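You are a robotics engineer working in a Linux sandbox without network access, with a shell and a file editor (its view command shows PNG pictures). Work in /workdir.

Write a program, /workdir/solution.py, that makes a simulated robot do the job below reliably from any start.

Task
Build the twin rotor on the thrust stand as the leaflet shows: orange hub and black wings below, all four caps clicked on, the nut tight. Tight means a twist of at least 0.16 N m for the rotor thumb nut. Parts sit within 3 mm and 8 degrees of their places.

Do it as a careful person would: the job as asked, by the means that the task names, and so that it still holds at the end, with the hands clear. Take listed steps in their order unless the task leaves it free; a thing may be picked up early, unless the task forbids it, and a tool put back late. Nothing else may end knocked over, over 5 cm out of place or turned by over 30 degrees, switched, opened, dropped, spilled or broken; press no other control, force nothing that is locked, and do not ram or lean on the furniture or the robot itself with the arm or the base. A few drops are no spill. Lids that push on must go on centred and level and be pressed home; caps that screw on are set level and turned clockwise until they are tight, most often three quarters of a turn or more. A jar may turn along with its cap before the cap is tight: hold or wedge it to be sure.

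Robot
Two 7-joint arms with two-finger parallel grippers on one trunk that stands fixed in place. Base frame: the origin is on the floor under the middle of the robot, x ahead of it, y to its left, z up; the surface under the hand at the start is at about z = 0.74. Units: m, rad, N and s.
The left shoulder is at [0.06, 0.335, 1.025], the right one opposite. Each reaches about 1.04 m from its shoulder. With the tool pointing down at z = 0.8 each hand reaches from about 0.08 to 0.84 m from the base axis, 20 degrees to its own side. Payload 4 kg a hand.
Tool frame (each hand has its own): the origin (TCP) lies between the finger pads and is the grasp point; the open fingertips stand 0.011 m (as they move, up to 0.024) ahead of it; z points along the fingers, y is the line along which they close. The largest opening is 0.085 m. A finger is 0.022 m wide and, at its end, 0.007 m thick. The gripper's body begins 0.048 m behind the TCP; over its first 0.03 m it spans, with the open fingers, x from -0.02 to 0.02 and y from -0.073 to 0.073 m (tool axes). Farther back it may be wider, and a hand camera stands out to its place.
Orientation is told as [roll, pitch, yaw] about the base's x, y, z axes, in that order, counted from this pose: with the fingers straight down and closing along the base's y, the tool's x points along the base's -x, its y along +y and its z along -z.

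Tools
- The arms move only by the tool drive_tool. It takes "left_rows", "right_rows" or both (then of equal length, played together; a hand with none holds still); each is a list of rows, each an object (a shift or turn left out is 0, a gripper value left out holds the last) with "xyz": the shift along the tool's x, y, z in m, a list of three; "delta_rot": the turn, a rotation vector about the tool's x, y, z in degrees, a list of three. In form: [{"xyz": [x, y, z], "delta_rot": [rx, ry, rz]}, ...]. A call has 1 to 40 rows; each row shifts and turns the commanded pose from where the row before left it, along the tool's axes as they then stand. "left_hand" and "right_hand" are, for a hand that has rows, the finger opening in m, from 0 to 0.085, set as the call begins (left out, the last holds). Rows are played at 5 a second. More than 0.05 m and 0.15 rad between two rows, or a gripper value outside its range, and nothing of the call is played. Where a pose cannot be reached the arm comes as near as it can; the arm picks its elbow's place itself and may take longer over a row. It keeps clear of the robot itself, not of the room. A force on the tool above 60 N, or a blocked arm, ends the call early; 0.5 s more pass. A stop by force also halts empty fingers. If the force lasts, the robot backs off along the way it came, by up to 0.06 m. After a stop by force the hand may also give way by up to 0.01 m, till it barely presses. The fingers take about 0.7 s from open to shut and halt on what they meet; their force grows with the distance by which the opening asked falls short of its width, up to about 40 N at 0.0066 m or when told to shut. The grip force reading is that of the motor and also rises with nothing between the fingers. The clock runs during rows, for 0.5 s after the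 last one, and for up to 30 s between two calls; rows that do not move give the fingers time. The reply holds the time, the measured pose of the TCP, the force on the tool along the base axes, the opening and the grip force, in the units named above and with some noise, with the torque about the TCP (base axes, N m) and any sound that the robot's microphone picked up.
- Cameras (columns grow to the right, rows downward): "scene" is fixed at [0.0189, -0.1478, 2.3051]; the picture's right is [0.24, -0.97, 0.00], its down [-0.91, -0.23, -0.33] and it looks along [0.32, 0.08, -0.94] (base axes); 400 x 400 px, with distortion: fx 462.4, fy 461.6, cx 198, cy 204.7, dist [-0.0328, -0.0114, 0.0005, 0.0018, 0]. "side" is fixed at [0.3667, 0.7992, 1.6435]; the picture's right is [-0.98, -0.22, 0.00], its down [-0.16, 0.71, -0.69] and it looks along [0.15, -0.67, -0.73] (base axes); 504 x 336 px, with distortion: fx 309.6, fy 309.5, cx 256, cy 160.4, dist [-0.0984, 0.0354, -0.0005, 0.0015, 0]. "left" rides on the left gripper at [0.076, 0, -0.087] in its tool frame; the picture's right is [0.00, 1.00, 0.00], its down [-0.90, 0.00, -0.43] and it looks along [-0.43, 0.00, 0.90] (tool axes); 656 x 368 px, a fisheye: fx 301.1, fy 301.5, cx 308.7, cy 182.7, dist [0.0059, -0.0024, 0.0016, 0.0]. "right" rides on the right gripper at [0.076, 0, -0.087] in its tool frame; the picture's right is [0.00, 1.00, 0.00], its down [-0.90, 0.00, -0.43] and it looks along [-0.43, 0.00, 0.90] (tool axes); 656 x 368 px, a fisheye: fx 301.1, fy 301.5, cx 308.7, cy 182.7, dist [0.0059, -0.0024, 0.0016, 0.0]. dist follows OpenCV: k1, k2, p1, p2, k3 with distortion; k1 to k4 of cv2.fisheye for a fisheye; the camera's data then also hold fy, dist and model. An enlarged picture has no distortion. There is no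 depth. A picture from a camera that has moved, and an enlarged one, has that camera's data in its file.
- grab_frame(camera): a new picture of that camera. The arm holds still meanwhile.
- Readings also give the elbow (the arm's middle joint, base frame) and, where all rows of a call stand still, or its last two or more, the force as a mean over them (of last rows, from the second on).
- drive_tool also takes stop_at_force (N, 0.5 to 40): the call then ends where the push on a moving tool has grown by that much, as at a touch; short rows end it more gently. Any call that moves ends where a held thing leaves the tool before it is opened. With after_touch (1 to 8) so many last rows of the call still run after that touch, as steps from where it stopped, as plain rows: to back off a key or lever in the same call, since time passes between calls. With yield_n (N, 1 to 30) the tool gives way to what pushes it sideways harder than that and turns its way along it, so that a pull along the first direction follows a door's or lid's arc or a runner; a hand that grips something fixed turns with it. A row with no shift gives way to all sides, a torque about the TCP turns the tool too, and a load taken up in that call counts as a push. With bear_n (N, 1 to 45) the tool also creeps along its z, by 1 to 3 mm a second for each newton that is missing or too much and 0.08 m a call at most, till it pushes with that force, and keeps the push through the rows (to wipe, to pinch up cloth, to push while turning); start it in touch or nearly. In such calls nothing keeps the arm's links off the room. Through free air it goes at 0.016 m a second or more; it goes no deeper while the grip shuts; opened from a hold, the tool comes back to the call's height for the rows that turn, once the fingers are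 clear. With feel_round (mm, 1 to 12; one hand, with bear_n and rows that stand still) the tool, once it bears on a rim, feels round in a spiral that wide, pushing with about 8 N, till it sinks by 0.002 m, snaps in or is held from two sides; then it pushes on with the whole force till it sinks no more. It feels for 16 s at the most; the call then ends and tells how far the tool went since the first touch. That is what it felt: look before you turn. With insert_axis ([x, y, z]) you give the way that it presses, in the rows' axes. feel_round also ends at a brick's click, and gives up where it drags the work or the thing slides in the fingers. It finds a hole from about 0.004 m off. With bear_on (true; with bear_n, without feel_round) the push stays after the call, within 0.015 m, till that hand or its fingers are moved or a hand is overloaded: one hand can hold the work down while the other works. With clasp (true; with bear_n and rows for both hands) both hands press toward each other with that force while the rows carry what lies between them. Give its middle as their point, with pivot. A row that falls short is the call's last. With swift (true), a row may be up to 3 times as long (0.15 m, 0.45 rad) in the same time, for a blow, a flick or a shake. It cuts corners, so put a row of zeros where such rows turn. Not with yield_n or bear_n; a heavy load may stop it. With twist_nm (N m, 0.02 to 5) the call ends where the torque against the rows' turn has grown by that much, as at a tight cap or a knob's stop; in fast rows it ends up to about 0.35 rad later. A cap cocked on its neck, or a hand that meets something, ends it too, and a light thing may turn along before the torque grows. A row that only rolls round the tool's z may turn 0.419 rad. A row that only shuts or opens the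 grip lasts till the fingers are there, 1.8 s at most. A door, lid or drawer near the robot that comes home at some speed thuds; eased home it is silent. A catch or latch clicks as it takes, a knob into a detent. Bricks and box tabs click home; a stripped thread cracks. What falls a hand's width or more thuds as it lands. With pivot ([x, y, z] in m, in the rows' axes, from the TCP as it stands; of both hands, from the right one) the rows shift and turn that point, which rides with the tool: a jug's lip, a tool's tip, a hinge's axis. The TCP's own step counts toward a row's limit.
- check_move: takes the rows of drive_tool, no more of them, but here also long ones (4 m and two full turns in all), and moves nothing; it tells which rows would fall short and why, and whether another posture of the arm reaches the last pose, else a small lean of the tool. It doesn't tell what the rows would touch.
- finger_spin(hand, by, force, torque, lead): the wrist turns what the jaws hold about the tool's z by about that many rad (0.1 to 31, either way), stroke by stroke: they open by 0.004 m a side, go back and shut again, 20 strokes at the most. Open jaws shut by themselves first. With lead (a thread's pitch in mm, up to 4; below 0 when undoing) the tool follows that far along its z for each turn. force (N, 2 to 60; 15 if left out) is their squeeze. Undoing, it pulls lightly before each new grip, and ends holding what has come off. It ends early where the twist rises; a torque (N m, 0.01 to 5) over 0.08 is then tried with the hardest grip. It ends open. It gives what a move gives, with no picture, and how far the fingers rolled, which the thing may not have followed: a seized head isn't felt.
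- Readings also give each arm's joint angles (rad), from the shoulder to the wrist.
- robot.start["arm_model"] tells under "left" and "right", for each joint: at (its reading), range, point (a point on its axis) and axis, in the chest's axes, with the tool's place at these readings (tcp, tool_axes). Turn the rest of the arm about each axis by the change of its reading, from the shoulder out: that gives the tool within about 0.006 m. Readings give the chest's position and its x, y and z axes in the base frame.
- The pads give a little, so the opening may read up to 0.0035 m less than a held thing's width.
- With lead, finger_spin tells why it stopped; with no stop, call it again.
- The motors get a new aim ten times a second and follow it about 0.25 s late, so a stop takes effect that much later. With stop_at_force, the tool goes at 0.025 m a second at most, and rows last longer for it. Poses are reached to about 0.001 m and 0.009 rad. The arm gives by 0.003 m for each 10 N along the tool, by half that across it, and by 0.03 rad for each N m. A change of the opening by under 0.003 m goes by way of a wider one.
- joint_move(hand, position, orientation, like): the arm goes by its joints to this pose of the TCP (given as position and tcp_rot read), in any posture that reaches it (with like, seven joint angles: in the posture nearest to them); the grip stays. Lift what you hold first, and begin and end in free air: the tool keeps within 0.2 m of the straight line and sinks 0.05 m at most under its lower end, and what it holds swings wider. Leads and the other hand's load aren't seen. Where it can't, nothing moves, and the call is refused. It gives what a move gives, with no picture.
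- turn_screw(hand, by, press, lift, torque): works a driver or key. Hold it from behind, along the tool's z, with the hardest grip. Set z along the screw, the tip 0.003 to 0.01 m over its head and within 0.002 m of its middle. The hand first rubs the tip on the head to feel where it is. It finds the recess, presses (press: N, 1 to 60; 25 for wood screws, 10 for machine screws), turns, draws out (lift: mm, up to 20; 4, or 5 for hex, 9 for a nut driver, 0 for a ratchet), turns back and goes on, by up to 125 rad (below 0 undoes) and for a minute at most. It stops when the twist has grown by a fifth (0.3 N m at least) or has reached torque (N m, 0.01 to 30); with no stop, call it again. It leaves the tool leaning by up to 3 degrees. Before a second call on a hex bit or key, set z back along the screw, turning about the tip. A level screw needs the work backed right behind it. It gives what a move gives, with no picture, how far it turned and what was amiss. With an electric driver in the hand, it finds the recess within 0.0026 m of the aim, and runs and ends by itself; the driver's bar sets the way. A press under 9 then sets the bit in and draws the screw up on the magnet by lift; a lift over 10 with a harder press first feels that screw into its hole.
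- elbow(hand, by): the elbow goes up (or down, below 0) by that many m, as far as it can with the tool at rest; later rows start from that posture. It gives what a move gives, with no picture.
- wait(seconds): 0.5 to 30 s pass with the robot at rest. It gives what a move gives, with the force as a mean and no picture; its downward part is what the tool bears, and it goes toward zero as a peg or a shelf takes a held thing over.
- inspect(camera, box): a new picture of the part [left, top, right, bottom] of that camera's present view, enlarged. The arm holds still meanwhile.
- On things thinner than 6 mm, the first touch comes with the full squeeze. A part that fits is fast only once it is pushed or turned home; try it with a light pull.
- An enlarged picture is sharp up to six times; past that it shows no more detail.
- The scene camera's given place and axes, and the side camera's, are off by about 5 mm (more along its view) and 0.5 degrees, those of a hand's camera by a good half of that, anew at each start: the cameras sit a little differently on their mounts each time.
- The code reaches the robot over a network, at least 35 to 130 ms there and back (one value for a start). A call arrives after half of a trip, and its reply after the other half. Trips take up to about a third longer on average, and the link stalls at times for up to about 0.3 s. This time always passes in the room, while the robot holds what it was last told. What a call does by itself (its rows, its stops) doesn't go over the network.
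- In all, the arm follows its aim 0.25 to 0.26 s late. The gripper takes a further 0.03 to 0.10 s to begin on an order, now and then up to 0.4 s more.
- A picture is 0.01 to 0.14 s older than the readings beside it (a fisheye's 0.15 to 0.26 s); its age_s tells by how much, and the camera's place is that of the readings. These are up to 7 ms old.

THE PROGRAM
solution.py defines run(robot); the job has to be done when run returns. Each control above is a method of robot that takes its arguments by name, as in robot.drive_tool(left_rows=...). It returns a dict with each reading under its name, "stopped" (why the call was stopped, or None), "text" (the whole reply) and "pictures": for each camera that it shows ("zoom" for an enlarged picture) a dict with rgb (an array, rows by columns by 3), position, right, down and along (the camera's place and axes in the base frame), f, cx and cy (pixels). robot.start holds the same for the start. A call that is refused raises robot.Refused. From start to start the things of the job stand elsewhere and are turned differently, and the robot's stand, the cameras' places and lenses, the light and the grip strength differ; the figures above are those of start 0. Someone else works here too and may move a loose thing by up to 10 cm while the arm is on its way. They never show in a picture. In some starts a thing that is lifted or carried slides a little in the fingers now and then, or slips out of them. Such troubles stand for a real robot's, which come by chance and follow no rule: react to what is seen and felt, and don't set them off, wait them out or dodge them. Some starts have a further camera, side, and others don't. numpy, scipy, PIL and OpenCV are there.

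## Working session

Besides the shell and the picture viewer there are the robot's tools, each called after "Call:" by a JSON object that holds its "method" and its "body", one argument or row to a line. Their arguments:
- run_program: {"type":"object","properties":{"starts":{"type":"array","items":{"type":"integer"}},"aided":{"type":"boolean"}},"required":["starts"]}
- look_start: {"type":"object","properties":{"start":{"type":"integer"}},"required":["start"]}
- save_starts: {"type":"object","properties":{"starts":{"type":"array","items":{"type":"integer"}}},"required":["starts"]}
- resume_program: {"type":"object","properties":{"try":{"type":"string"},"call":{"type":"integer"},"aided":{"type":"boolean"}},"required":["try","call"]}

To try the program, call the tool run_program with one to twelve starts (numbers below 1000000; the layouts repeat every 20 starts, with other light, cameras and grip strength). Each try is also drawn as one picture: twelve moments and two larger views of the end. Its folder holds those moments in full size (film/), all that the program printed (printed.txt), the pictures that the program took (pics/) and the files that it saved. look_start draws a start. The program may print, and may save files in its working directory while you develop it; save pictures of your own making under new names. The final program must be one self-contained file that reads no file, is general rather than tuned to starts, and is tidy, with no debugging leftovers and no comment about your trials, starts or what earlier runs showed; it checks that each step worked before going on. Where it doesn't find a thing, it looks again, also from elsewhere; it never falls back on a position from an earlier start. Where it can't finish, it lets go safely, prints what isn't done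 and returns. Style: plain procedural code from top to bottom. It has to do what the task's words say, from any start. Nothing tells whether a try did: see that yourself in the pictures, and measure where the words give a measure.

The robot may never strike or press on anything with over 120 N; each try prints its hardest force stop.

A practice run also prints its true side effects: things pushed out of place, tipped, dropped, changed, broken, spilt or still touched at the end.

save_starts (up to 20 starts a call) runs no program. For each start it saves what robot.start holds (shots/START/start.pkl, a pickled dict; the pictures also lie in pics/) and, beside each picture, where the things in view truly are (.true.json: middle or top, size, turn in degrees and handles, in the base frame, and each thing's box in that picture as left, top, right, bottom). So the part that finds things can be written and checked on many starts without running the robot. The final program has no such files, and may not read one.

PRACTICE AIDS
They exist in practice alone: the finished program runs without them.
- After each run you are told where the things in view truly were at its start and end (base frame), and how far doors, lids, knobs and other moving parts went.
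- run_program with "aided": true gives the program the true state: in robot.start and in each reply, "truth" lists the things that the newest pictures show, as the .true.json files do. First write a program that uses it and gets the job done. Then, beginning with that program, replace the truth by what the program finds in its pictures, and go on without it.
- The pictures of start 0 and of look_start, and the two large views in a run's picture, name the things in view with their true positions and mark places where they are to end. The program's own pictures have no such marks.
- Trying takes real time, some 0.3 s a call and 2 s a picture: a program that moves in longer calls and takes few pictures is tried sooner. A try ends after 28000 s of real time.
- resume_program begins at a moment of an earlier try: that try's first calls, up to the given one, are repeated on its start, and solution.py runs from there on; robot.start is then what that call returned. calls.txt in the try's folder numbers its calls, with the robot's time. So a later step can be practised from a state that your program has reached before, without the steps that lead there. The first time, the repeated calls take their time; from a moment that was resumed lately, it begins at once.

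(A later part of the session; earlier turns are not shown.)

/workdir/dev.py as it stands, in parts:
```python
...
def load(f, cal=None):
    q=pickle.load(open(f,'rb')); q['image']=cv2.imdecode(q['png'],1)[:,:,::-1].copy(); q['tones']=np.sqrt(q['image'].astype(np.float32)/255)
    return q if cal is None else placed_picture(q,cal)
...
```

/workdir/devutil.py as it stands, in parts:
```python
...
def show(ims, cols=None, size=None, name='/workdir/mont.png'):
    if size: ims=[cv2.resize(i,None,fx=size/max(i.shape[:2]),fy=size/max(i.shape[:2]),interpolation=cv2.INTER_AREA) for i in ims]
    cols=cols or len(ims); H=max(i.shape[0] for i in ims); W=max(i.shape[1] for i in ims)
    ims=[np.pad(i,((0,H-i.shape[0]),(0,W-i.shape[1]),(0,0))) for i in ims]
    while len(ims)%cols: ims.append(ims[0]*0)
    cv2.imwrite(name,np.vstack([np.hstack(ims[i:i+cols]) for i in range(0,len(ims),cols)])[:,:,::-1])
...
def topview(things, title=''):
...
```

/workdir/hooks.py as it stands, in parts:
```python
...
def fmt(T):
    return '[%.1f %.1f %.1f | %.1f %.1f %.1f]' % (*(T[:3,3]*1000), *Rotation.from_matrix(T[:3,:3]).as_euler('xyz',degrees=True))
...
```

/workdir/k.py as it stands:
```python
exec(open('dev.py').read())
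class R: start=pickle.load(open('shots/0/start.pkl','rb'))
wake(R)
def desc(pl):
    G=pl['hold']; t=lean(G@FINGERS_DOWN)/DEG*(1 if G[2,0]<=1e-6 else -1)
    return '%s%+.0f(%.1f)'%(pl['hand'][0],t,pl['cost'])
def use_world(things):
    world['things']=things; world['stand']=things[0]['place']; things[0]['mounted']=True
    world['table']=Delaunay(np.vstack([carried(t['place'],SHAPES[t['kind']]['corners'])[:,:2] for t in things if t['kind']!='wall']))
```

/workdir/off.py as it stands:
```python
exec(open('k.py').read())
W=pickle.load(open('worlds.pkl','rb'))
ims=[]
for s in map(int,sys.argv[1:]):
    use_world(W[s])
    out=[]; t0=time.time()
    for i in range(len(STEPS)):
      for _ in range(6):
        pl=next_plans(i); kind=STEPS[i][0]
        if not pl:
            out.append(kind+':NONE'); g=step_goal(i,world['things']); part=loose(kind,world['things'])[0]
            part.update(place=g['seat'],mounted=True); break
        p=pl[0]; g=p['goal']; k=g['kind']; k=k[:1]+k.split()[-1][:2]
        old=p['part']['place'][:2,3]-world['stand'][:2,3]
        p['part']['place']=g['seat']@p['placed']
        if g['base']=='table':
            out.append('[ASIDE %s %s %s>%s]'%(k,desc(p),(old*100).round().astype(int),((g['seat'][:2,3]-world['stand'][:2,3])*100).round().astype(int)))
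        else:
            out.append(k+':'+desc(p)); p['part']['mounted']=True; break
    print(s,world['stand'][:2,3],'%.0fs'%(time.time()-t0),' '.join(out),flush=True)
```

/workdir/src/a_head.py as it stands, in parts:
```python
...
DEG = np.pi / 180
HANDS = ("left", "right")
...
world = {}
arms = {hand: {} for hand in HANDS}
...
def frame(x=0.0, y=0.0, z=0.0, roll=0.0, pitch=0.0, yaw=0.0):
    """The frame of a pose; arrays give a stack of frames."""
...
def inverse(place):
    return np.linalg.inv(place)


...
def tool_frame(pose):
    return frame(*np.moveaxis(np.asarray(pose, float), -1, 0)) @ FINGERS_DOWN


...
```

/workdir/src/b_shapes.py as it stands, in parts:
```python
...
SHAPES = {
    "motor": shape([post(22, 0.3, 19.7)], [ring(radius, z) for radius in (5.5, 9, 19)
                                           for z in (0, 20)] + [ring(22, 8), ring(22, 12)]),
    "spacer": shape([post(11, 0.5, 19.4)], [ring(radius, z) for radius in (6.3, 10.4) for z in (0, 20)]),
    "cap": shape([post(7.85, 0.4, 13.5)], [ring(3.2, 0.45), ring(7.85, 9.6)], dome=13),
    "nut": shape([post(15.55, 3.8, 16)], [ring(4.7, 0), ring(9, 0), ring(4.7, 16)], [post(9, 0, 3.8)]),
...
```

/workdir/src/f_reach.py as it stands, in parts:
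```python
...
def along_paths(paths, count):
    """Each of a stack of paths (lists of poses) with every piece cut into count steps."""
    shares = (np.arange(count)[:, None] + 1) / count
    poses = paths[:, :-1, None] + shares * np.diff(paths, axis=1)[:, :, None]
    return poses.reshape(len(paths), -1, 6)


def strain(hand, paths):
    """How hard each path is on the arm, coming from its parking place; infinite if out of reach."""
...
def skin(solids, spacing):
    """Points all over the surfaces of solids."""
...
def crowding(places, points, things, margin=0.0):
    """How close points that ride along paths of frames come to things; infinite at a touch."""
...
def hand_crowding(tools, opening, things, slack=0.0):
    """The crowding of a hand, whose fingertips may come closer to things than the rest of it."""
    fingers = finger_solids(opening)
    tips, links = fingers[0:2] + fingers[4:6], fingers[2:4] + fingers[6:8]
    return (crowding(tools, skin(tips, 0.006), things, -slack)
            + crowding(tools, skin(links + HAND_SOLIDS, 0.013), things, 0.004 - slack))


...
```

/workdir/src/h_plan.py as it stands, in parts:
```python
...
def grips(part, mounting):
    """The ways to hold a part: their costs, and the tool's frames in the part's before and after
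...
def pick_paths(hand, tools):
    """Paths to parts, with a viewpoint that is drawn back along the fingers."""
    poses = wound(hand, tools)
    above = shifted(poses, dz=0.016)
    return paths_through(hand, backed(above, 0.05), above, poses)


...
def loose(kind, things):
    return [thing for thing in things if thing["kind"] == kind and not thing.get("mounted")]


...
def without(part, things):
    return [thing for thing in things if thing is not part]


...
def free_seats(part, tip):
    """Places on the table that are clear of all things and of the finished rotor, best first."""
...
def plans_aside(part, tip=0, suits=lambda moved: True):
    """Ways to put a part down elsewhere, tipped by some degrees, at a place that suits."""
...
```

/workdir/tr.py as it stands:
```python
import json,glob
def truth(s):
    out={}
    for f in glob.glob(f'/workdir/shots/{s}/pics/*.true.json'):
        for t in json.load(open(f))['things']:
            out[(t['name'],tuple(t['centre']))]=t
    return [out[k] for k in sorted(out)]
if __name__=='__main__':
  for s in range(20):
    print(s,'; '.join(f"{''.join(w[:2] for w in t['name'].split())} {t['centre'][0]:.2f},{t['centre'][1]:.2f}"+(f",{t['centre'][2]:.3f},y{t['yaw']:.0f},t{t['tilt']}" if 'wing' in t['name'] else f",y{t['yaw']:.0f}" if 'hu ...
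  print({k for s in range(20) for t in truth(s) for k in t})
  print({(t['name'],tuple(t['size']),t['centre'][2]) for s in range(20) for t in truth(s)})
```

Call:
{"method": "resume_program", "body": {
  "try": "017_start7",
  "call": 218
}}

```text
start 7: the program ran to its end; ended at 4031 s after 1063 calls; force stops 0; side effects: none; picture: runs/026_start7/film.png
truly, at the start (base frame, m): ring motor middle [0.432, 0.179, 0.75], turned -161.0 degrees; orange rotor hub middle [0.601, 0.258, 0.757], turned -171.0 degrees; black rotor wing middle [0.337, 0.458, 0.744], turned 103.0 degrees; black rotor wing middle [0.524, 0.029, 0.745], turned -86.0 degrees; spacer sleeve middle [0.287, 0.161, 0.75], turned -122.0 degrees; ring motor middle [0.31, -0.284, 0.75], turned 82.0 degrees; blue rotor hub middle [0.741, -0.177, 0.757], turned 164.0 degrees; white rotor wing middle [0.3, 0.025, 0.744], turned 43.0 degrees; white rotor wing middle [0.458, -0.318, 0.751], turned -152.0 degrees; solar panel middle [0.654, -0.026, 0.748], turned 66.0 degrees; pin cap middle [0.336, 0.142, 0.747], turned 149.0 degrees; pin cap middle [0.593, 0.145, 0.747], turned -54.0 degrees; pin cap middle [0.36, -0.206, 0.747], turned 79.0 degrees; pin cap middle [0.374, -0.093, 0.747], turned -118.0 degrees; rotor thumb nut middle [0.633, 0.08, 0.748], turned -2.0 degrees
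truly, at the end (base frame, m): ring motor middle [0.455, 0.02, 0.79], turned 180.0 degrees; orange rotor hub middle [0.455, 0.02, 0.817], turned 89.0 degrees; black rotor wing middle [0.457, 0.12, 0.808], turned 89.0 degrees; black rotor wing middle [0.524, 0.029, 0.745], turned -86.0 degrees; spacer sleeve middle [0.388, 0.327, 0.75], turned 16.0 degrees; ring motor middle [0.324, -0.32, 0.75], turned 66.0 degrees; blue rotor hub middle [0.682, -0.19, 0.757], turned 162.0 degrees; white rotor wing middle [0.255, 0.052, 0.744], turned 108.0 degrees; white rotor wing middle [0.465, -0.316, 0.751], turned -72.0 degrees; solar panel middle [0.624, -0.037, 0.748], turned 66.0 degrees; pin cap middle [0.39, 0.449, 0.747], turned -127.0 degrees; pin cap middle [0.55, -0.13, 0.747], turned 151.0 degrees; pin cap middle [0.359, -0.23, 0.747], turned 77.0 degrees; pin cap middle [0.31, -0.11, 0.747], turned 33.0 degrees; rotor thumb nut middle [0.717, -0.117, 0.748], turned 12.0 degrees; wing rest middle [0.485, 0.295, 0.745], turned 90.0 degrees
start 7 {0: 56.799999999999955, 4: 43.09999999999991, 7: 4.7000000000000455, 9: 19.0}
motor: it doesn't lie where it was put
motor: it doesn't lie where it was put
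motor: it doesn't lie where it was put
motor: it doesn't lie where it was put
motor: it doesn't lie where it was put
orange hub: it isn't where it was
black wing: no way to it is found
black wing: no way to it is found
black wing: no way to it is found
Not done: black wing, cap, cap, spacer, motor, blue hub, white wing, white wing, cap, cap, panel, nut
steps 3 sim 4031 s, real 5729 s, 422 pictures
```

```bash
cd /workdir; cut -c1-260 runs/026_start7/detail.txt | grep -v "identify\|strays" | head -170
```

```text
[0/1 c218 #50] checkpoint 0
[597/108 c242 #60] leaflet 0.62 [670. 304.]; rest 0.87 [485. 295.]; rest 0.53 [ 508. -269.]; motor 0.62 [441. 197.]; motor 0.26 [ 324. -320.]; orange hub 0.52 [574. 234.]; black wing 0.79 [320. 413.]; black wing 0.69 [520. 100.]; cap 0.83 [408. -80.]; cap 0.78
[664/282 c266 #70] leaflet 0.62 [670. 304.]; rest 0.83 [485. 295.]; rest 0.57 [ 508. -268.]; motor 0.66 [441. 198.]; motor 0.38 [ 324. -321.]; orange hub 0.49 [574. 233.]; black wing 0.85 [518. 100.]; black wing 0.80 [320. 414.]; cap 0.80 [ 359. -231.]; cap 0.
[720/377 c276 #74]    examined motor [441.0 197.6 739.9 | -0.0 -0.0 0.0] -> [441.3 197.4 740.0 | -0.1 0.0 -0.0] lean 0 732 0.93
[776/464 c286 #78]    examined motor [323.8 -320.6 739.9 | -0.0 -0.0 0.0] -> [324.3 -319.6 739.6 | -0.1 -0.0 -1.4] lean 0 758 0.93
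[825/563 c296 #82]    examined orange hub [574.3 233.1 739.8 | 0.0 -0.0 35.6] -> [571.5 236.1 742.0 | 13.0 0.1 37.2] lean 13 622 0.76
[881/628 c306 #86]    examined black wing [319.6 414.0 739.7 | -0.0 2.7 12.2] -> [320.4 414.3 752.9 | 179.0 1.8 12.4] lean 178 380 0.90
[915/684 c317 #90]    examined cap [359.3 -231.0 740.0 | 0.0 -0.0 0.0] -> [359.5 -230.4 740.1 | -1.1 -0.4 0.0] lean 1 119 1.00
[953/743 c327 #94]    examined cap [407.5 -80.2 740.1 | -0.0 -0.0 0.0] -> [407.8 -79.8 753.6 | -179.7 0.7 -180.0] lean 179 182 0.99
[996/802 c337 #98]    examined cap [348.1 -408.7 740.0 | -0.0 -0.0 0.0] -> [355.4 -409.4 748.1 | -180.0 86.9 -7.8] lean 93 83 0.85
[1037/867 c348 #102]    examined cap [584.5 109.6 740.0 | 0.0 -0.0 0.0] -> [590.7 105.9 748.3 | -180.0 89.8 -35.5] lean 90 88 0.87
[1080/926 c358 #106]    examined spacer [387.9 326.3 739.9 | -0.0 -0.0 0.0] -> [387.7 326.4 740.0 | -0.3 0.3 0.0] lean 0 222 0.87
[1118/1007 c369 #110]    examined blue hub [681.8 -189.1 739.5 | -0.0 0.0 162.6] -> [681.8 -189.7 739.0 | 0.1 0.0 162.5] lean 0 589 0.86
[1174/1080 c379 #114]    examined white wing [442.4 -249.3 745.6 | 0.0 1.2 -71.3] -> [442.3 -249.0 746.1 | -4.0 1.3 -71.3] lean 4 425 0.94
[1212/1133 c390 #118]    examined white wing [276.3 -15.1 740.6 | 0.0 2.6 108.5] -> [276.7 -14.8 741.7 | 1.0 2.7 108.4] lean 3 445 0.82
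[1246/1188 c399 #122]    examined panel [623.7 -36.6 739.4 | 0.0 0.0 66.5] -> [623.7 -36.4 739.6 | -0.2 0.2 66.5] lean 0 580 0.77
[1283/1249 c409 #126]    examined nut [717.5 -116.9 739.7 | -0.0 -0.0 0.0] -> [717.3 -117.2 740.3 | 0.0 -0.3 0.0] lean 0 152 0.89
[1283/1290 c411 #126] black wing left tilt +0 grip 2 cost 3.6 from [320.5 414.2 752.9 | 180.0 1.8 12.4] to TABLE [330.0 190.0 740.0 | 0.0 0.0 -90.0] tip 180 -> 180
[1319/1301 c415 #128]    seen [320.5 414.4 753.0 | 180.0 1.8 12.3] [0.96] moved [0.1 -0.2 -0.1 | 0.0 -0.0 0.1]
[1325/1307 c417 #128]    shut 16.0 [0.3 0.8 0.2] 23.8 [-1.4 -0.2 -0.4 | -0.0 -0.1 -0.1]
[1339/1329 c420 #128]    lower to -8.0: [-0.3 0.8 -0.7 | -0.2 0.2 -0.2] [-0.5 -0.3  0.8] STOP 
[1376/1383 c434 #132]    examined black wing [330.8 119.2 752.7 | 179.8 -0.2 90.2] -> [330.6 119.3 752.6 | 178.1 1.6 90.2] lean 178 355 0.88
[1376/1392 c436 #132] cap right tilt -45 grip 7 cost 2.7 from [407.8 -79.8 753.6 | -179.7 0.7 -180.0] to TABLE [330.0 -130.0 740.0 | 0.0 0.0 0.0] tip 180 -> 90
[1391/1400 c438 #133]    seen [408.0 -80.0 753.6 | -179.7 0.7 -180.0] [0.97] moved [-0.1 -0.2 -0.0 | -0.0 -0.0 -0.0]
[1398/1407 c440 #133]    shut 16.0 [-0.9  0.8  0.6] 23.8 [-1.4 0.2 -1.3 | -0.1 -0.1 0.1]
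[1410/1429 c443 #133]    lower to -8.0: [-0.1 -0.6 -0.2 | 0.1 -0.1 -0.1] [0.  0.3 0.5] STOP 
[1449/1496 c457 #137]    examined cap [324.5 -125.4 747.9 | -46.9 89.9 -92.0] -> [323.1 -125.6 747.9 | -0.0 89.1 -45.3] lean 89 134 0.88
[1449/1546 c459 #137] cap right tilt +0 grip 4 cost 4.1 from [355.4 -409.4 748.1 | -180.0 86.9 -7.8] to TABLE [390.0 -190.0 740.0 | 0.0 0.0 0.0] tip 90 -> 90
[1483/1554 c461 #138]    seen [355.0 -409.4 748.1 | -180.0 86.9 -7.4] [0.93] moved [-0.0 0.0 0.4 | -0.4 -0.0 -0.0]
[1490/1561 c463 #138]    shut 15.5 [0.1 1.3 2.1] 24.0 [1.6 -0.1 0.7 | -0.0 0.2 0.2]
[1502/1583 c466 #138]    lower to -8.0: [0.8 0.3 1.1 | -0.0 -0.1 -0.0] [0.1 1.4 0.6] STOP 
[1536/1641 c479 #142]    examined cap [395.7 -188.8 747.0 | -11.8 89.9 -176.8] -> [395.8 -187.3 747.6 | 179.8 88.6 14.8] lean 91 112 0.91
[1536/1655 c481 #142] cap left tilt +30 grip 1 cost 3.1 from [590.7 105.9 748.3 | -180.0 89.8 -35.5] to TABLE [550.0 -130.0 740.0 | 0.0 0.0 0.0] tip 90 -> 0
[1560/1665 c483 #143]    seen [590.9 105.5 748.3 | -180.0 89.8 -35.3] [0.98] moved [-0.0 0.1 -0.4 | -0.3 -0.0 -0.0]
[1566/1673 c485 #143]    shut 16.1 [ 0.2 -0.5 -1.2] 23.7 [-0.6 -0.5 1.3 | -0.0 -0.1 0.3]
[1581/1705 c488 #143]    lower to -8.0: [0.0 -0.8 2.3 | 0.2 -0.2 -0.1] [-0.1  0.4  0. ] STOP 
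[1614/1767 c501 #147]    examined cap [550.2 -130.7 741.9 | 0.2 -0.2 14.9] -> [549.8 -130.6 740.0 | -1.1 0.0 0.0] lean 1 103 0.96
[1614/1783 c503 #147] black wing left tilt -55 grip 3 cost 4.5 from [330.8 119.3 752.6 | -180.0 1.6 90.2] to TABLE [290.0 270.0 740.0 | 0.0 0.0 -90.0] tip 180 -> 45
[1640/1798 c507 #149]    seen [330.5 119.1 752.7 | 180.0 1.6 90.1] [0.89] moved [-0.1 -0.3 -0.0 | 0.0 -0.0 0.1]
[1646/1805 c509 #149]    shut 16.2 [-0.1  0.5  0.1] 24.4 [0.1 0.1 0.3 | 0.3 -0.1 -0.3]
[1661/1828 c512 #149]    lower to -8.0: [2.9 0.3 -3.4 | -0.1 -0.2 0.1] [-0.6  0.  -1. ] STOP 
[1697/1880 c525 #153]    examined black wing [290.3 324.5 841.6 | -0.0 44.8 -89.9] -> [304.6 352.8 768.2 | 172.4 7.1 -86.4] lean 170 -210 0.11
[1697/1880 c525 #153]    SETBACK it doesn't lie where it was put
[1742/1987 c550 #163] leaflet 0.62 [670. 304.]; rest 0.91 [485. 295.]; rest 0.60 [ 508. -268.]; motor 0.64 [442. 197.]; motor 0.29 [ 324. -320.]; orange hub 0.52 [574. 234.]; black wing 0.93 [348. 355.]; black wing 0.67 [520. 100.]; cap 0.90 [ 549. -130.]; cap
[1811/2155 c574 #173] leaflet 0.62 [670. 304.]; rest 0.88 [485. 295.]; rest 0.62 [ 508. -268.]; motor 0.65 [441. 198.]; motor 0.38 [ 324. -321.]; orange hub 0.48 [574. 234.]; black wing 0.92 [347. 355.]; black wing 0.84 [518. 100.]; cap 0.86 [ 549. -130.]; cap
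[1867/2219 c584 #177]    examined black wing [347.3 355.1 740.1 | -0.0 2.0 -94.6] -> [347.3 354.9 752.6 | 178.8 1.4 -94.7] lean 178 383 0.91
[1901/2275 c595 #181]    examined cap [327.8 -130.4 740.0 | -0.0 -0.0 0.0] -> [323.3 -125.6 747.8 | -0.0 88.6 -45.7] lean 89 113 0.86
[1942/2336 c605 #185]    examined cap [389.3 -190.0 739.9 | -0.0 -0.0 0.0] -> [395.7 -187.2 748.0 | -180.0 89.4 14.8] lean 91 117 0.92
[1942/2354 c607 #185] black wing left tilt -55 grip 3 cost 4.8 from [347.2 354.9 752.6 | 180.0 1.4 -94.7] to TABLE [290.0 270.0 740.0 | 0.0 0.0 -90.0] tip 180 -> 45
[1966/2365 c611 #187]    seen [347.5 355.0 752.5 | 180.0 1.4 -94.8] [0.9] moved [-0.2 -0.3 0.0 | 0.0 -0.0 0.1]
[1972/2371 c613 #187]    shut 15.9 [0.2 0.3 0.4] 23.7 [0.5 -1.6 -0.4 | 0.0 0.1 0.1]
[1990/2401 c616 #187]    lower to -8.0: [-0.5 0.1 -1.4 | -0.1 -0.3 0.0] [-0.6 -0.3  0.1] STOP 
[2025/2450 c629 #191]    examined black wing [290.1 325.5 845.5 | -0.1 44.7 -90.0] -> [306.7 311.3 714.1 | -30.5 -29.1 -95.1] lean 41 -204 0.16
[2025/2450 c629 #191]    SETBACK it doesn't lie where it was put
[2070/2554 c654 #201] leaflet 0.62 [670. 304.]; rest 0.92 [485. 295.]; rest 0.61 [ 508. -268.]; motor 0.65 [442. 197.]; motor 0.28 [ 324. -320.]; orange hub 0.53 [574. 234.]; black wing 0.95 [327. 360.]; black wing 0.56 [524. 100.]; cap 0.95 [ 549. -130.]; cap
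[2138/2709 c678 #211] leaflet 0.62 [670. 304.]; rest 0.89 [485. 295.]; rest 0.61 [ 508. -268.]; motor 0.65 [441. 198.]; motor 0.37 [ 324. -320.]; orange hub 0.50 [574. 233.]; black wing 0.93 [327. 361.]; black wing 0.61 [523. 100.]; cap 0.90 [ 549. -130.]; cap
[2193/2772 c688 #215]    examined black wing [327.0 360.7 740.0 | 0.0 2.0 -87.5] -> [327.5 360.4 753.0 | 178.3 1.4 -87.6] lean 178 369 0.79
[2229/2831 c699 #219]    examined cap [328.0 -130.4 740.0 | -0.0 -0.0 0.0] -> [323.1 -125.6 747.8 | 83.6 80.9 38.3] lean 89 128 0.93
[2270/2892 c709 #223]    examined cap [389.3 -189.6 740.0 | -0.0 -0.0 0.0] -> [395.8 -187.2 748.1 | 79.6 80.9 -85.0] lean 88 114 0.92
[2270/2904 c711 #223] black wing left tilt -55 grip 3 cost 4.8 from [327.4 360.4 753.0 | -180.0 1.4 -87.6] to TABLE [290.0 270.0 740.0 | 0.0 0.0 -90.0] tip 180 -> 45
[2291/2915 c715 #225]    seen [327.3 360.8 753.0 | -180.0 1.4 -87.8] [0.69] moved [-0.4 0.1 -0.0 | 0.0 -0.0 0.2]
[2297/2921 c717 #225]    shut 16.1 [-0.3  0.1  0.8] 24.1 [0.2 0.1 -0.8 | -0.0 -0.2 -0.2]
[2315/2949 c720 #225]    lower to -8.0: [3.5 0.5 -5.1 | -0.1 -0.5 -0.3] [ 0.5 -0.3 -0.1] STOP 
[2353/3001 c734 #229]    examined black wing [290.5 325.3 840.0 | -0.3 44.5 -90.4] -> [305.3 359.3 742.8 | 1.5 1.8 -91.0] lean 2 -205 0.12
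[2353/3001 c734 #229]    SETBACK it doesn't lie where it was put
[2395/3092 c758 #239] leaflet 0.62 [670. 304.]; rest 0.91 [485. 295.]; rest 0.61 [ 508. -268.]; motor 0.64 [442. 197.]; motor 0.35 [ 324. -320.]; orange hub 0.54 [574. 234.]; black wing 0.94 [349. 362.]; black wing 0.65 [524. 100.]; cap 0.89 [ 550. -130.]; cap
[2461/3238 c781 #249] leaflet 0.62 [670. 304.]; rest 0.86 [485. 295.]; rest 0.61 [ 508. -268.]; motor 0.66 [441. 198.]; motor 0.42 [ 324. -321.]; orange hub 0.51 [574. 233.]; black wing 0.87 [349. 363.]; black wing 0.59 [523. 100.]; cap 0.89 [ 550. -130.]; cap
[2517/3304 c791 #253]    examined black wing [348.5 362.8 740.2 | -0.0 1.9 -98.3] -> [348.2 362.7 752.7 | 179.1 1.3 -98.5] lean 178 394 0.93
[2552/3361 c802 #257]    examined cap [328.1 -130.4 740.0 | -0.0 -0.0 0.0] -> [323.2 -125.7 748.0 | -0.0 88.2 -45.4] lean 88 119 0.92
[2590/3414 c812 #261]    examined cap [389.2 -190.1 739.9 | -0.0 -0.0 0.0] -> [395.7 -187.4 748.0 | -180.0 88.8 14.4] lean 91 117 0.88
[2590/3426 c814 #261] black wing left tilt -55 grip 3 cost 4.2 from [348.2 362.7 752.7 | 180.0 1.3 -98.5] to TABLE [290.0 270.0 740.0 | 0.0 0.0 -90.0] tip 180 -> 45
[2614/3437 c818 #263]    seen [348.4 362.7 752.5 | 180.0 1.3 -98.6] [0.82] moved [0.0 -0.2 0.2 | 0.0 -0.0 0.1]
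[2620/3443 c820 #263]    shut 15.9 [-0.6 -0.4 -0.4] 23.7 [-0.2 -0.7 1.0 | 0.1 -0.0 0.1]
[2637/3468 c823 #263]    lower to -8.0: [2.8 0.3 -3.2 | -0.0 -0.3 0.2] [0.3 0.  0.5] STOP 
[2673/3517 c836 #267]    examined black wing [290.3 324.4 841.8 | 0.1 44.7 -89.8] -> [312.6 357.6 744.5 | -3.0 1.9 -95.4] lean 4 -198 0.13
[2673/3517 c836 #267]    SETBACK it doesn't lie where it was put
[2718/3615 c861 #277] leaflet 0.62 [670. 304.]; rest 0.92 [485. 295.]; rest 0.59 [ 508. -268.]; motor 0.64 [442. 197.]; motor 0.18 [ 324. -320.]; orange hub 0.54 [573. 235.]; black wing 0.91 [356. 360.]; black wing 0.56 [525. 100.]; cap 0.92 [ 550. -130.]; cap
[2787/3779 c885 #287] leaflet 0.62 [670. 304.]; rest 0.89 [485. 295.]; rest 0.61 [ 508. -268.]; motor 0.65 [441. 198.]; motor 0.35 [ 324. -320.]; orange hub 0.50 [573. 234.]; black wing 0.92 [356. 360.]; black wing 0.62 [523. 100.]; cap 0.90 [ 550. -130.]; cap
[2843/3844 c895 #291]    examined black wing [356.2 360.2 740.4 | -0.0 2.0 -102.5] -> [356.1 360.2 752.4 | 178.8 1.2 -102.5] lean 178 372 0.88
[2875/3899 c905 #295]    examined cap [389.2 -189.8 740.0 | -0.0 -0.0 0.0] -> [395.8 -187.3 747.8 | -180.0 89.1 15.1] lean 91 100 0.87
[2918/3961 c916 #299]    examined cap [328.6 -130.1 739.9 | -0.0 -0.0 -0.0] -> [323.1 -125.5 748.4 | -180.0 89.0 135.1] lean 91 121 0.91
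[2918/3973 c918 #299] black wing left tilt -55 grip 3 cost 5.8 from [356.0 360.2 752.4 | 180.0 1.2 -102.5] to TABLE [290.0 270.0 740.0 | 0.0 0.0 -90.0] tip 180 -> 45
[2940/3986 c922 #301]    seen [356.1 359.9 752.4 | -180.0 1.2 -102.6] [0.89] moved [0.2 -0.2 0.1 | 0.0 -0.0 0.1]
[2946/3992 c924 #301]    shut 16.2 [-0.1 -0.2  0.2] 23.7 [-0.3 -0.3 2.1 | 0.3 -0.1 0.0]
[2964/4020 c927 #301]    lower to -8.0: [2.7 -0.3 -3.7 | -0.1 -0.4 -0.2] [-0.6  0.   0.2] STOP 
[3002/4072 c941 #305]    examined black wing [289.7 324.8 841.6 | -0.3 44.6 -90.3] -> [320.5 349.4 774.2 | 24.4 22.1 -92.2] lean 32 -131 0.27
[3002/4072 c941 #305]    SETBACK it doesn't lie where it was put
[3044/4170 c965 #315] leaflet 0.62 [670. 304.]; rest 0.93 [485. 295.]; rest 0.62 [ 508. -268.]; motor 0.64 [442. 197.]; motor 0.33 [ 324. -320.]; orange hub 0.53 [574. 234.]; black wing 0.84 [332. 362.]; black wing 0.56 [525. 100.]; cap 0.90 [ 549. -130.]; cap
[3111/4324 c989 #325] leaflet 0.62 [670. 304.]; rest 0.86 [485. 295.]; rest 0.63 [ 508. -268.]; motor 0.66 [441. 197.]; motor 0.37 [ 324. -320.]; orange hub 0.51 [574. 233.]; black wing 0.87 [331. 362.]; black wing 0.61 [523. 100.]; cap 0.87 [ 550. -130.]; cap
[3166/4382 c999 #329]    examined black wing [331.5 362.0 740.6 | -0.0 2.3 -98.2] -> [331.5 362.1 741.3 | -1.2 2.6 -98.4] lean 3 397 0.90
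[3200/4432 c1010 #333]    examined cap [327.8 -130.8 740.0 | -0.0 -0.0 0.0] -> [323.2 -125.6 748.2 | -0.0 88.5 -45.5] lean 89 122 0.91
[3239/4486 c1020 #337]    examined cap [389.2 -189.9 740.0 | -0.0 -0.0 0.0] -> [395.8 -187.4 748.0 | -0.0 89.5 -165.1] lean 89 110 0.94
[3239/4496 c1022 #337] cap right tilt -45 grip 7 cost 2.9 from [323.2 -125.6 748.2 | -0.0 88.5 -45.5] to TABLE [310.0 -110.0 740.0 | 0.0 0.0 0.0] tip 90 -> 0
[3261/4503 c1024 #338]    seen [323.3 -125.9 748.2 | -0.0 88.5 -45.4] [1.] moved [-0.0 -0.2 0.2 | -0.1 0.0 0.0]
[3267/4508 c1026 #338]    shut 15.7 [ 0.1 -0.2  0.1] 23.5 [-1.0 0.6 0.5 | -0.0 -0.0 -0.1]
[3279/4526 c1029 #338]    lower to -8.0: [-0.2 0.5 1.3 | -0.1 0.2 -0.1] [ 0.  -0.6  0.4] STOP 
[3315/4572 c1042 #342]    examined cap [310.2 -109.5 740.9 | -0.1 0.2 -45.1] -> [310.1 -109.9 740.1 | -1.2 -0.7 0.0] lean 1 118 0.97
[3315/4581 c1044 #342] cap left tilt +38 grip 2 cost 3.4 from [395.8 -187.4 748.0 | -0.0 89.5 -165.1] to TABLE [390.0 450.0 740.0 | 0.0 0.0 0.0] tip 90 -> 0
[3335/4588 c1046 #343]    seen [395.9 -187.4 748.1 | -0.0 89.5 -165.1] [0.98] moved [-0.0 0.1 -0.1 | -0.0 -0.0 0.0]
[3341/4593 c1048 #343]    shut 15.8 [0.6 0.  0.8] 23.5 [1.2 1.9 0.9 | 0.0 -0.0 -0.2]
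[3356/4613 c1051 #343]    lower to -8.0: [0.4 0.1 0.9 | -0.0 -0.1 -0.0] [ 0.  -0.3 -0.1] STOP 
[3390/4660 c1064 #347]    examined cap [390.1 449.6 740.5 | -0.0 -0.1 -90.0] -> [390.1 449.3 740.4 | 0.2 0.1 0.0] lean 0 125 0.98
[3390/4673 c1066 #347] motor right tilt +38 grip 3 cost 2.7 from [441.0 197.5 739.8 | -0.0 -0.0 0.0] to stand
[3410/4681 c1068 #348]    seen [441.3 197.7 739.8 | 0.0 -0.0 0.0] [0.97 0.97] moved [0.3 0.2 -0.0 | 0.0 -0.0 0.0]
[3418/4688 c1070 #348]    shut 44.1 [ 0.   0.1 -0.2] 23.6 [1.0 1.4 -0.1 | -0.1 0.1 -0.1]
[3426/4704 c1073 #349]    held [-0.1 0.0 0.2 | 0.0 -0.1 0.0] 0.89 slid [-0.0 0.0 0.2 | 0.0 -0.2 0.0] 0.89 shift 0.03
[3441/4724 c1076 #349]    lower to -3.0: [0.2 0.3 -0.0 | -0.0 0.1 0.0] [-3.1 -0.5  5.3]  
[3445/4732 c1080 #350]    after [-0.2 0.5 -0.3 | -0.0 -0.0 -0.0] 0.92
[3453/4738 c1082 #350] checkpoint 1
[3453/4740 c1084 #350] orange hub right tilt -38 grip 35 cost 2.9 from [574.3 233.2 739.7 | 0.0 -0.0 35.5] to stand
[3459/4748 c1086 #351]    seen [575.3 231.5 739.8 | 0.0 -0.0 37.4] [0.54 0.57] moved [-0.2 -2.0 0.1 | 0.0 -0.0 1.9]
[3459/4748 c1086 #351]    SETBACK it isn't where it was
[3506/4837 c1113 #361] leaflet 0.62 [670. 304.]; rest 0.94 [485. 295.]; rest 0.60 [ 508. -268.]; orange hub 0.51 [574. 234.]; black wing 0.84 [332. 362.]; black wing 0.80 [518. 100.]; cap 0.91 [ 549. -130.]; cap 0.88 [390. 449.]; cap 0.88 [ 359. -231.]; cap 0.
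[3570/4970 c1137 #371] leaflet 0.62 [670. 304.]; rest 0.91 [485. 295.]; rest 0.62 [ 508. -268.]; orange hub 0.51 [575. 233.]; black wing 0.86 [332. 362.]; black wing 0.59 [523. 100.]; cap 0.88 [390. 449.]; cap 0.87 [ 550. -130.]; cap 0.85 [ 310. -110.]; cap 0.
[3625/5062 c1147 #375]    examined orange hub [574.6 232.9 739.7 | 0.0 -0.0 34.9] -> [571.5 236.0 742.4 | 12.8 -0.0 37.1] lean 13 600 0.80
[3625/5080 c1149 #375] orange hub left tilt -38 grip 35 cost 3.3 from [571.5 236.0 742.4 | 12.8 -0.0 37.1] to stand
[3660/5086 c1151 #376]    seen [571.3 236.1 742.3 | 12.8 -0.0 37.3] [0.89 0.89] moved [-0.1 0.2 -0.1 | 0.0 0.0 0.2]
[3666/5091 c1153 #376]    shut 22.2 [0.1 0.2 0.1] 23.9 [-0.2 -0.3 0.4 | -0.3 -0.1 0.0]
[3676/5104 c1156 #377]    held [-0.5 -0.3 -0.1 | -0.0 0.0 0.2] 0.87 slid [-0.6 -0.4 -0.4 | -0.2 -0.1 0.1] 0.92 shift 0.09
[3689/5123 c1159 #377]    lower to -3.0: [-0.3 -0.3 -0.4 | 0.1 0.1 0.0] [0.5 3.1 4.8]  
[3694/5130 c1163 #378]    hub [0.1 -0.2 60.0 | 0.0 -0.0 89.8] 0.73 45
[3694/5131 c1163 #378]    after [-0.1 -0.1 -0.9 | 0.0 -0.0 -0.1] 0.80
[3705/5140 c1166 #378] checkpoint 2
[3705/5169 c1168 #378] black wing left tilt +25 grip 1 cost 5.6 from [331.5 362.0 740.6 | -0.0 2.4 -98.2] to orange hub
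[3728/5179 c1172 #380]    seen [332.1 362.5 740.7 | -1.3 2.6 -98.4] [0.98 0.98] moved [-0.7 0.4 0.1 | -1.3 0.2 -0.2]
[3734/5184 c1174 #380]    shut 16.3 [-0.2 -0.7  0.4] 23.6 [0.7 -0.8 -1.6 | 0.3 0.2 0.1]
[3745/5202 c1177 #381]    held [-0.2 0.1 0.3 | 0.0 0.1 0.1] 0.93 slid [-0.5 0.1 0.4 | 0.0 -0.5 -0.1] 0.98 shift 0.39
[3745/5202 c1177 #381]    hub [0.0 -0.1 60.0 | 0.0 -0.0 89.1] 0.80 41
[3753/5213 c1179 #381]    lower to -3.0: [-0.4 -1.4 -0.7 | -0.3 0.2 0.1] [-0.5 -0.5  3.7]  
[3757/5221 c1183 #382]    hub [0.1 0.0 60.0 | 0.0 -0.0 89.3] 0.83 60
[3757/5221 c1183 #382]    after [-0.2 -0.1 0.4 | -0.0 3.6 -0.1] 0.88
[3764/5227 c1185 #382] checkpoint 3
[3764/5234 c1185 #382]    SETBACK no way to it is found
[3806/5292 c1209 #392]    rotor orange hub was -0.7 turned by -0.4 [0.28 0.22 0.23 0.23 0.17 0.29 0.77 0.27 0.13 0.15 0.14 0.24]
[3806/5316 c1209 #392] leaflet 0.62 [670. 304.]; rest 0.93 [485. 295.]; rest 0.60 [ 508. -268.]; black wing 0.90 [518. 100.]; cap 0.90 [ 549. -130.]; cap 0.87 [ 359. -231.]; cap 0.84 [ 309. -110.]; cap 0.84 [390. 449.]; spacer 0.84 [389. 326.]; motor 0.25 [ 32
[3867/5383 c1231 #402]    rotor orange hub was -1.2 turned by 0.1 [0.25 0.21 0.23 0.25 0.19 0.29 0.84 0.22 0.13 0.13 0.15 0.17]
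[3867/5454 c1231 #402] leaflet 0.62 [670. 304.]; rest 0.87 [485. 295.]; rest 0.63 [ 508. -268.]; black wing 0.60 [523. 100.]; cap 0.89 [ 550. -130.]; cap 0.86 [ 310. -110.]; cap 0.83 [ 359. -231.]; cap 0.82 [390. 449.]; spacer 0.79 [388. 326.]; motor 0.36 [ 32
[3867/5462 c1231 #402]    SETBACK no way to it is found
[3932/5530 c1255 #412]    rotor orange hub was -1.1 turned by -0.0 [0.28 0.23 0.24 0.26 0.2  0.28 0.81 0.26 0.14 0.14 0.17 0.24]
[3932/5556 c1255 #412] leaflet 0.62 [670. 304.]; rest 0.94 [485. 295.]; rest 0.60 [ 508. -268.]; black wing 0.59 [524. 100.]; cap 0.90 [ 550. -130.]; cap 0.89 [390. 449.]; cap 0.87 [ 359. -231.]; cap 0.84 [ 309. -110.]; spacer 0.85 [388. 326.]; motor 0.15 [ 32
[3999/5635 c1279 #422]    rotor orange hub was -1.1 turned by 0.1 [0.24 0.21 0.24 0.26 0.19 0.28 0.85 0.23 0.13 0.13 0.16 0.18]
[3999/5703 c1279 #422] leaflet 0.62 [670. 304.]; rest 0.90 [485. 295.]; rest 0.61 [ 508. -268.]; black wing 0.62 [523. 100.]; cap 0.89 [ 550. -130.]; cap 0.85 [390. 449.]; cap 0.85 [ 359. -231.]; cap 0.84 [ 310. -110.]; spacer 0.79 [388. 326.]; motor 0.30 [ 32
[3999/5710 c1279 #422]    SETBACK no way to it is found
```

```bash
cd /workdir; cat > nw.py <<'EOF'
exec(open('k.py').read())
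W,A,_,_=pickle.load(open('runs/026_start7/state02.pkl','rb'))
world.update(W)
for h in HANDS: arms[h].update(A[h])
for t in world['things']: print(t['kind'],fmt(t['place']),t.get('score'))
show([topview(world['things'])],1)
part=[p for p in loose('black wing',world['things']) if p['place'][1,3]<0.2][0]
WW=pickle.load(open('worlds.pkl','rb'))[7]
alt=[t for t in WW if t['kind']=='black wing' and t['place'][1,3]<.2][0]; print(fmt(alt['place']))
for pl in (part['place'],alt['place']):
    part['place']=pl
    t0=time.time(); o=plans_aside(part); print([desc(p) for p in o],time.time()-t0)
EOF
python nw.py; timeout 400 python off.py 7
```

```text
stand [454.8 20.0 740.0 | 0.0 0.0 0.1] None
motor [454.8 20.0 780.0 | 0.0 0.0 -59.9] 0.6628050531371166
wall [454.8 20.0 740.0 | 0.0 0.0 0.1] None
leaflet [670.3 304.4 740.4 | -0.0 -0.0 -0.9] 0.6195107391571193
rest [485.0 295.1 739.5 | -0.0 0.0 90.1] 0.9104253056703308
rest [508.2 -268.3 739.7 | -0.0 0.0 85.5] 0.6209711423713012
black wing [331.5 362.0 740.6 | -0.0 2.4 -98.2] 0.8568717473314637
black wing [523.4 99.7 730.8 | -0.0 -2.6 -88.3] 0.5887777891503759
cap [390.0 449.1 739.9 | 0.0 -0.0 0.0] 0.880616798702436
cap [549.7 -130.3 739.9 | -0.0 -0.0 0.0] 0.8666032064054405
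cap [309.7 -110.3 740.0 | 0.0 -0.0 0.0] 0.8514510155543429
cap [359.3 -231.0 740.0 | 0.0 -0.0 0.0] 0.8224859801595082
spacer [387.9 326.4 739.8 | -0.0 -0.0 0.0] 0.7959580721975374
motor [324.0 -320.5 740.0 | -0.0 -0.0 0.0] 0.33206832385410884
blue hub [681.8 -189.1 739.4 | -0.0 0.0 162.5] 0.6670300028840971
white wing [442.5 -249.3 745.5 | 0.0 1.3 -71.3] 0.9046146002828435
white wing [276.3 -15.1 740.4 | 0.0 2.5 108.5] 0.8493561436667941
panel [623.8 -36.5 739.2 | 0.0 0.0 66.4] 0.7217635146563094
nut [717.5 -116.9 739.7 | -0.0 -0.0 0.0] 0.8244071775307393
orange hub [454.9 19.7 800.0 | 0.0 -0.0 89.9] None
[519.1 99.3 740.0 | 0.0 0.0 -86.0]
[] 2.896819591522217
[] 2.772047519683838
7 [0.456 0.018] 52s mmo:l+38(2.5) ohu:r-38(3.1) [ASIDE bwi l+0(5.6) [6 8]>[ 5 47]] [ASIDE nnu r-15(1.9) [18  6]>[-13  25]] bwi:l+15(4.4) bwi:l+15(4.3) cca:r+25(2.6) cca:l-25(2.6) ssp:r+38(3.1) mmo:r+38(3.0) bhu:r-15(2.6) wwi:l-15(3.6) wwi:r+15(4.9) cca:l-15(2.4) cca:l+0(2.8) ppa:r-15(3.8) nnu:r+0(2.4)
```

View /workdir/mont.png

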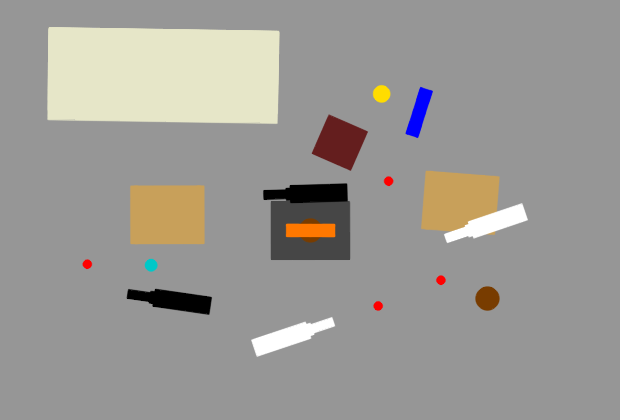

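```bash
cd /workdir; cat >> nw.py <<'EOF'
things=world['things']
for pl in (alt['place'], frame(.518,.0997,.7405,0,2.4*DEG,-86*DEG)):
  part['place']=pl
  eff,grasps,holds=grips(part,False)
  for hand in HANDS:
    paths=pick_paths(hand,part['place']@grasps); tools=tool_frame(along_paths(paths,4)); held=inverse(holds)
    load=skin(SHAPES['black wing']['bulk'],0.008)
    print(hand); 
    for op in (.028,.022): print(' end',op,hand_crowding(tools[:,-1:],op,things).round(1))
    print(' strain',strain(hand,paths).round(1)); print(' way',hand_crowding(tools,.022,things).round(1)); print(' load',crowding(tools[:,:-4]@held[:,None],load,without(part,things)).round(1))
print([fmt(s) for s in free_seats(part,0)])
EOF
python nw.py | tail -32; python - <<'EOF'
exec(open('/workdir/dev.py').read())
from tr import truth
print([t for t in truth(7) if 'black' in t['name']])
EOF
```

```text
white wing [276.3 -15.1 740.4 | 0.0 2.5 108.5] 0.8493561436667941
panel [623.8 -36.5 739.2 | 0.0 0.0 66.4] 0.7217635146563094
nut [717.5 -116.9 739.7 | -0.0 -0.0 0.0] 0.8244071775307393
orange hub [454.9 19.7 800.0 | 0.0 -0.0 89.9] None
[519.1 99.3 740.0 | 0.0 0.0 -86.0]
[] 3.0384209156036377
[] 3.030277967453003
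left
 end 0.028 [inf inf inf inf inf inf inf inf inf inf inf inf inf inf inf inf inf inf inf inf inf inf inf inf]
 end 0.022 [inf inf inf inf inf inf inf inf inf inf inf inf inf inf inf inf inf inf inf inf inf inf inf inf]
 strain [0.3 0.9 inf 0.1 0.1 0.1 0.1 0.1 0.1 0.2 0.1 0.6 0.3 0.7 2.7 0.1 0.1 0.1 0.1 0.1 0.1 0.2 0.1 0.6]
 way [inf inf inf inf inf inf inf inf inf inf inf inf inf inf inf inf inf inf inf inf inf inf inf inf]
 load [0.2 0.2 0.2 0.2 0.2 0.2 0.2 0.2 0.3 0.2 0.3 0.1 0.2 0.2 0.2 0.2 0.2 0.2 0.2 0.2 0.3 0.2 0.3 0.1]
right
 end 0.028 [inf inf inf inf inf inf inf inf inf inf inf inf inf inf inf inf inf inf inf inf inf inf inf inf]
 end 0.022 [inf inf inf inf inf inf inf inf inf inf inf inf inf inf inf inf inf inf inf inf inf inf inf inf]
 strain [0.1 0.1 0.1 0.4 2.  1.  0.3 0.5 0.1 0.7 0.1 1.  0.1 0.1 0.1 0.4 1.8 0.9 0.3 0.5 0.1 0.7 0.1 1.1]
 way [inf inf inf inf inf inf inf inf inf inf inf inf inf inf inf inf inf inf inf inf inf inf inf inf]
 load [0.2 0.2 0.2 0.2 0.2 0.2 0.2 0.2 0.3 0.2 0.3 0.1 0.2 0.2 0.2 0.2 0.2 0.2 0.2 0.2 0.3 0.2 0.3 0.1]
left
 end 0.028 [inf inf inf inf inf inf inf inf inf inf inf inf inf inf inf inf inf inf inf inf inf inf inf inf]
 end 0.022 [inf inf inf inf inf inf inf inf inf inf inf inf inf inf inf inf inf inf inf inf inf inf inf inf]
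 strain [0.4 1.3 inf 0.1 0.1 0.1 0.1 0.1 0.1 0.3 0.1 0.7 0.3 1.  3.1 0.1 0.1 0.1 0.1 0.1 0.1 0.3 0.2 0.7]
 way [inf inf inf inf inf inf inf inf inf inf inf inf inf inf inf inf inf inf inf inf inf inf inf inf]
 load [0.3 0.3 0.3 0.3 0.3 0.3 0.3 0.3 0.6 0.2 0.9 0.2 0.3 0.3 0.3 0.3 0.3 0.3 0.3 0.3 0.6 0.2 0.9 0.2]
right
 end 0.028 [inf inf inf inf inf inf inf inf inf inf inf inf inf inf inf inf inf inf inf inf inf inf inf inf]
 end 0.022 [inf inf inf inf inf inf inf inf inf inf inf inf inf inf inf inf inf inf inf inf inf inf inf inf]
 strain [0.1 0.1 0.1 0.3 1.5 0.9 0.2 0.3 0.1 0.6 0.1 1.  0.1 0.1 0.1 0.3 1.3 0.8 0.2 0.3 0.1 0.6 0.1 0.9]
 way [inf inf inf inf inf inf inf inf inf inf inf inf inf inf inf inf inf inf inf inf inf inf inf inf]
 load [0.3 0.3 0.3 0.3 0.3 0.3 0.3 0.3 0.6 0.2 0.9 0.2 0.3 0.3 0.3 0.3 0.3 0.3 0.3 0.3 0.6 0.2 0.9 0.2]
['[590.0 170.0 740.0 | 0.0 0.0 -90.0]', '[530.0 450.0 740.0 | 0.0 0.0 180.0]', '[510.0 510.0 740.0 | 0.0 0.0 0.0]', '[550.0 450.0 740.0 | 0.0 0.0 135.0]', '[590.0 210.0 740.0 | 0.0 0.0 90.0]', '[570.0 190.0 740.0 | 0.0 0.0 -135.0]', '[610.0 290.0 740.0 | 0.0 0.0 -90.0]', '[530.0 470.0 740.0 | 0.0 0.0 -45.0]', '[610.0 330.0 740.0 | 0.0 0.0 90.0]', '[610.0 410.0 740.0 | 0.0 0.0 -90.0]', '[410.0 510.0 740.0 | 0.0 0.0 180.0]', '[390.0 510.0 740.0 | 0.0 0.0 0.0]', '[770.0 -50.0 740.0 | 0.0 0.0 90.0]']
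[{'name': 'black rotor wing', 'centre': [0.337, 0.458, 0.744], 'size': [0.159, 0.033, 0.012], 'yaw': 103.0, 'tilt': 3, 'foot_top_z': [0.734, 0.754], 'box': [450, 70, 519, 106]}, {'name': 'black rotor wing', 'centre': [0.524, 0.029, 0.745], 'size': [0.159, 0.033, 0.012], 'yaw': -86.0, 'tilt': 10, 'foot_top_z': [0.733, 0.758], 'box': [229, 168, 309, 181]}]
```

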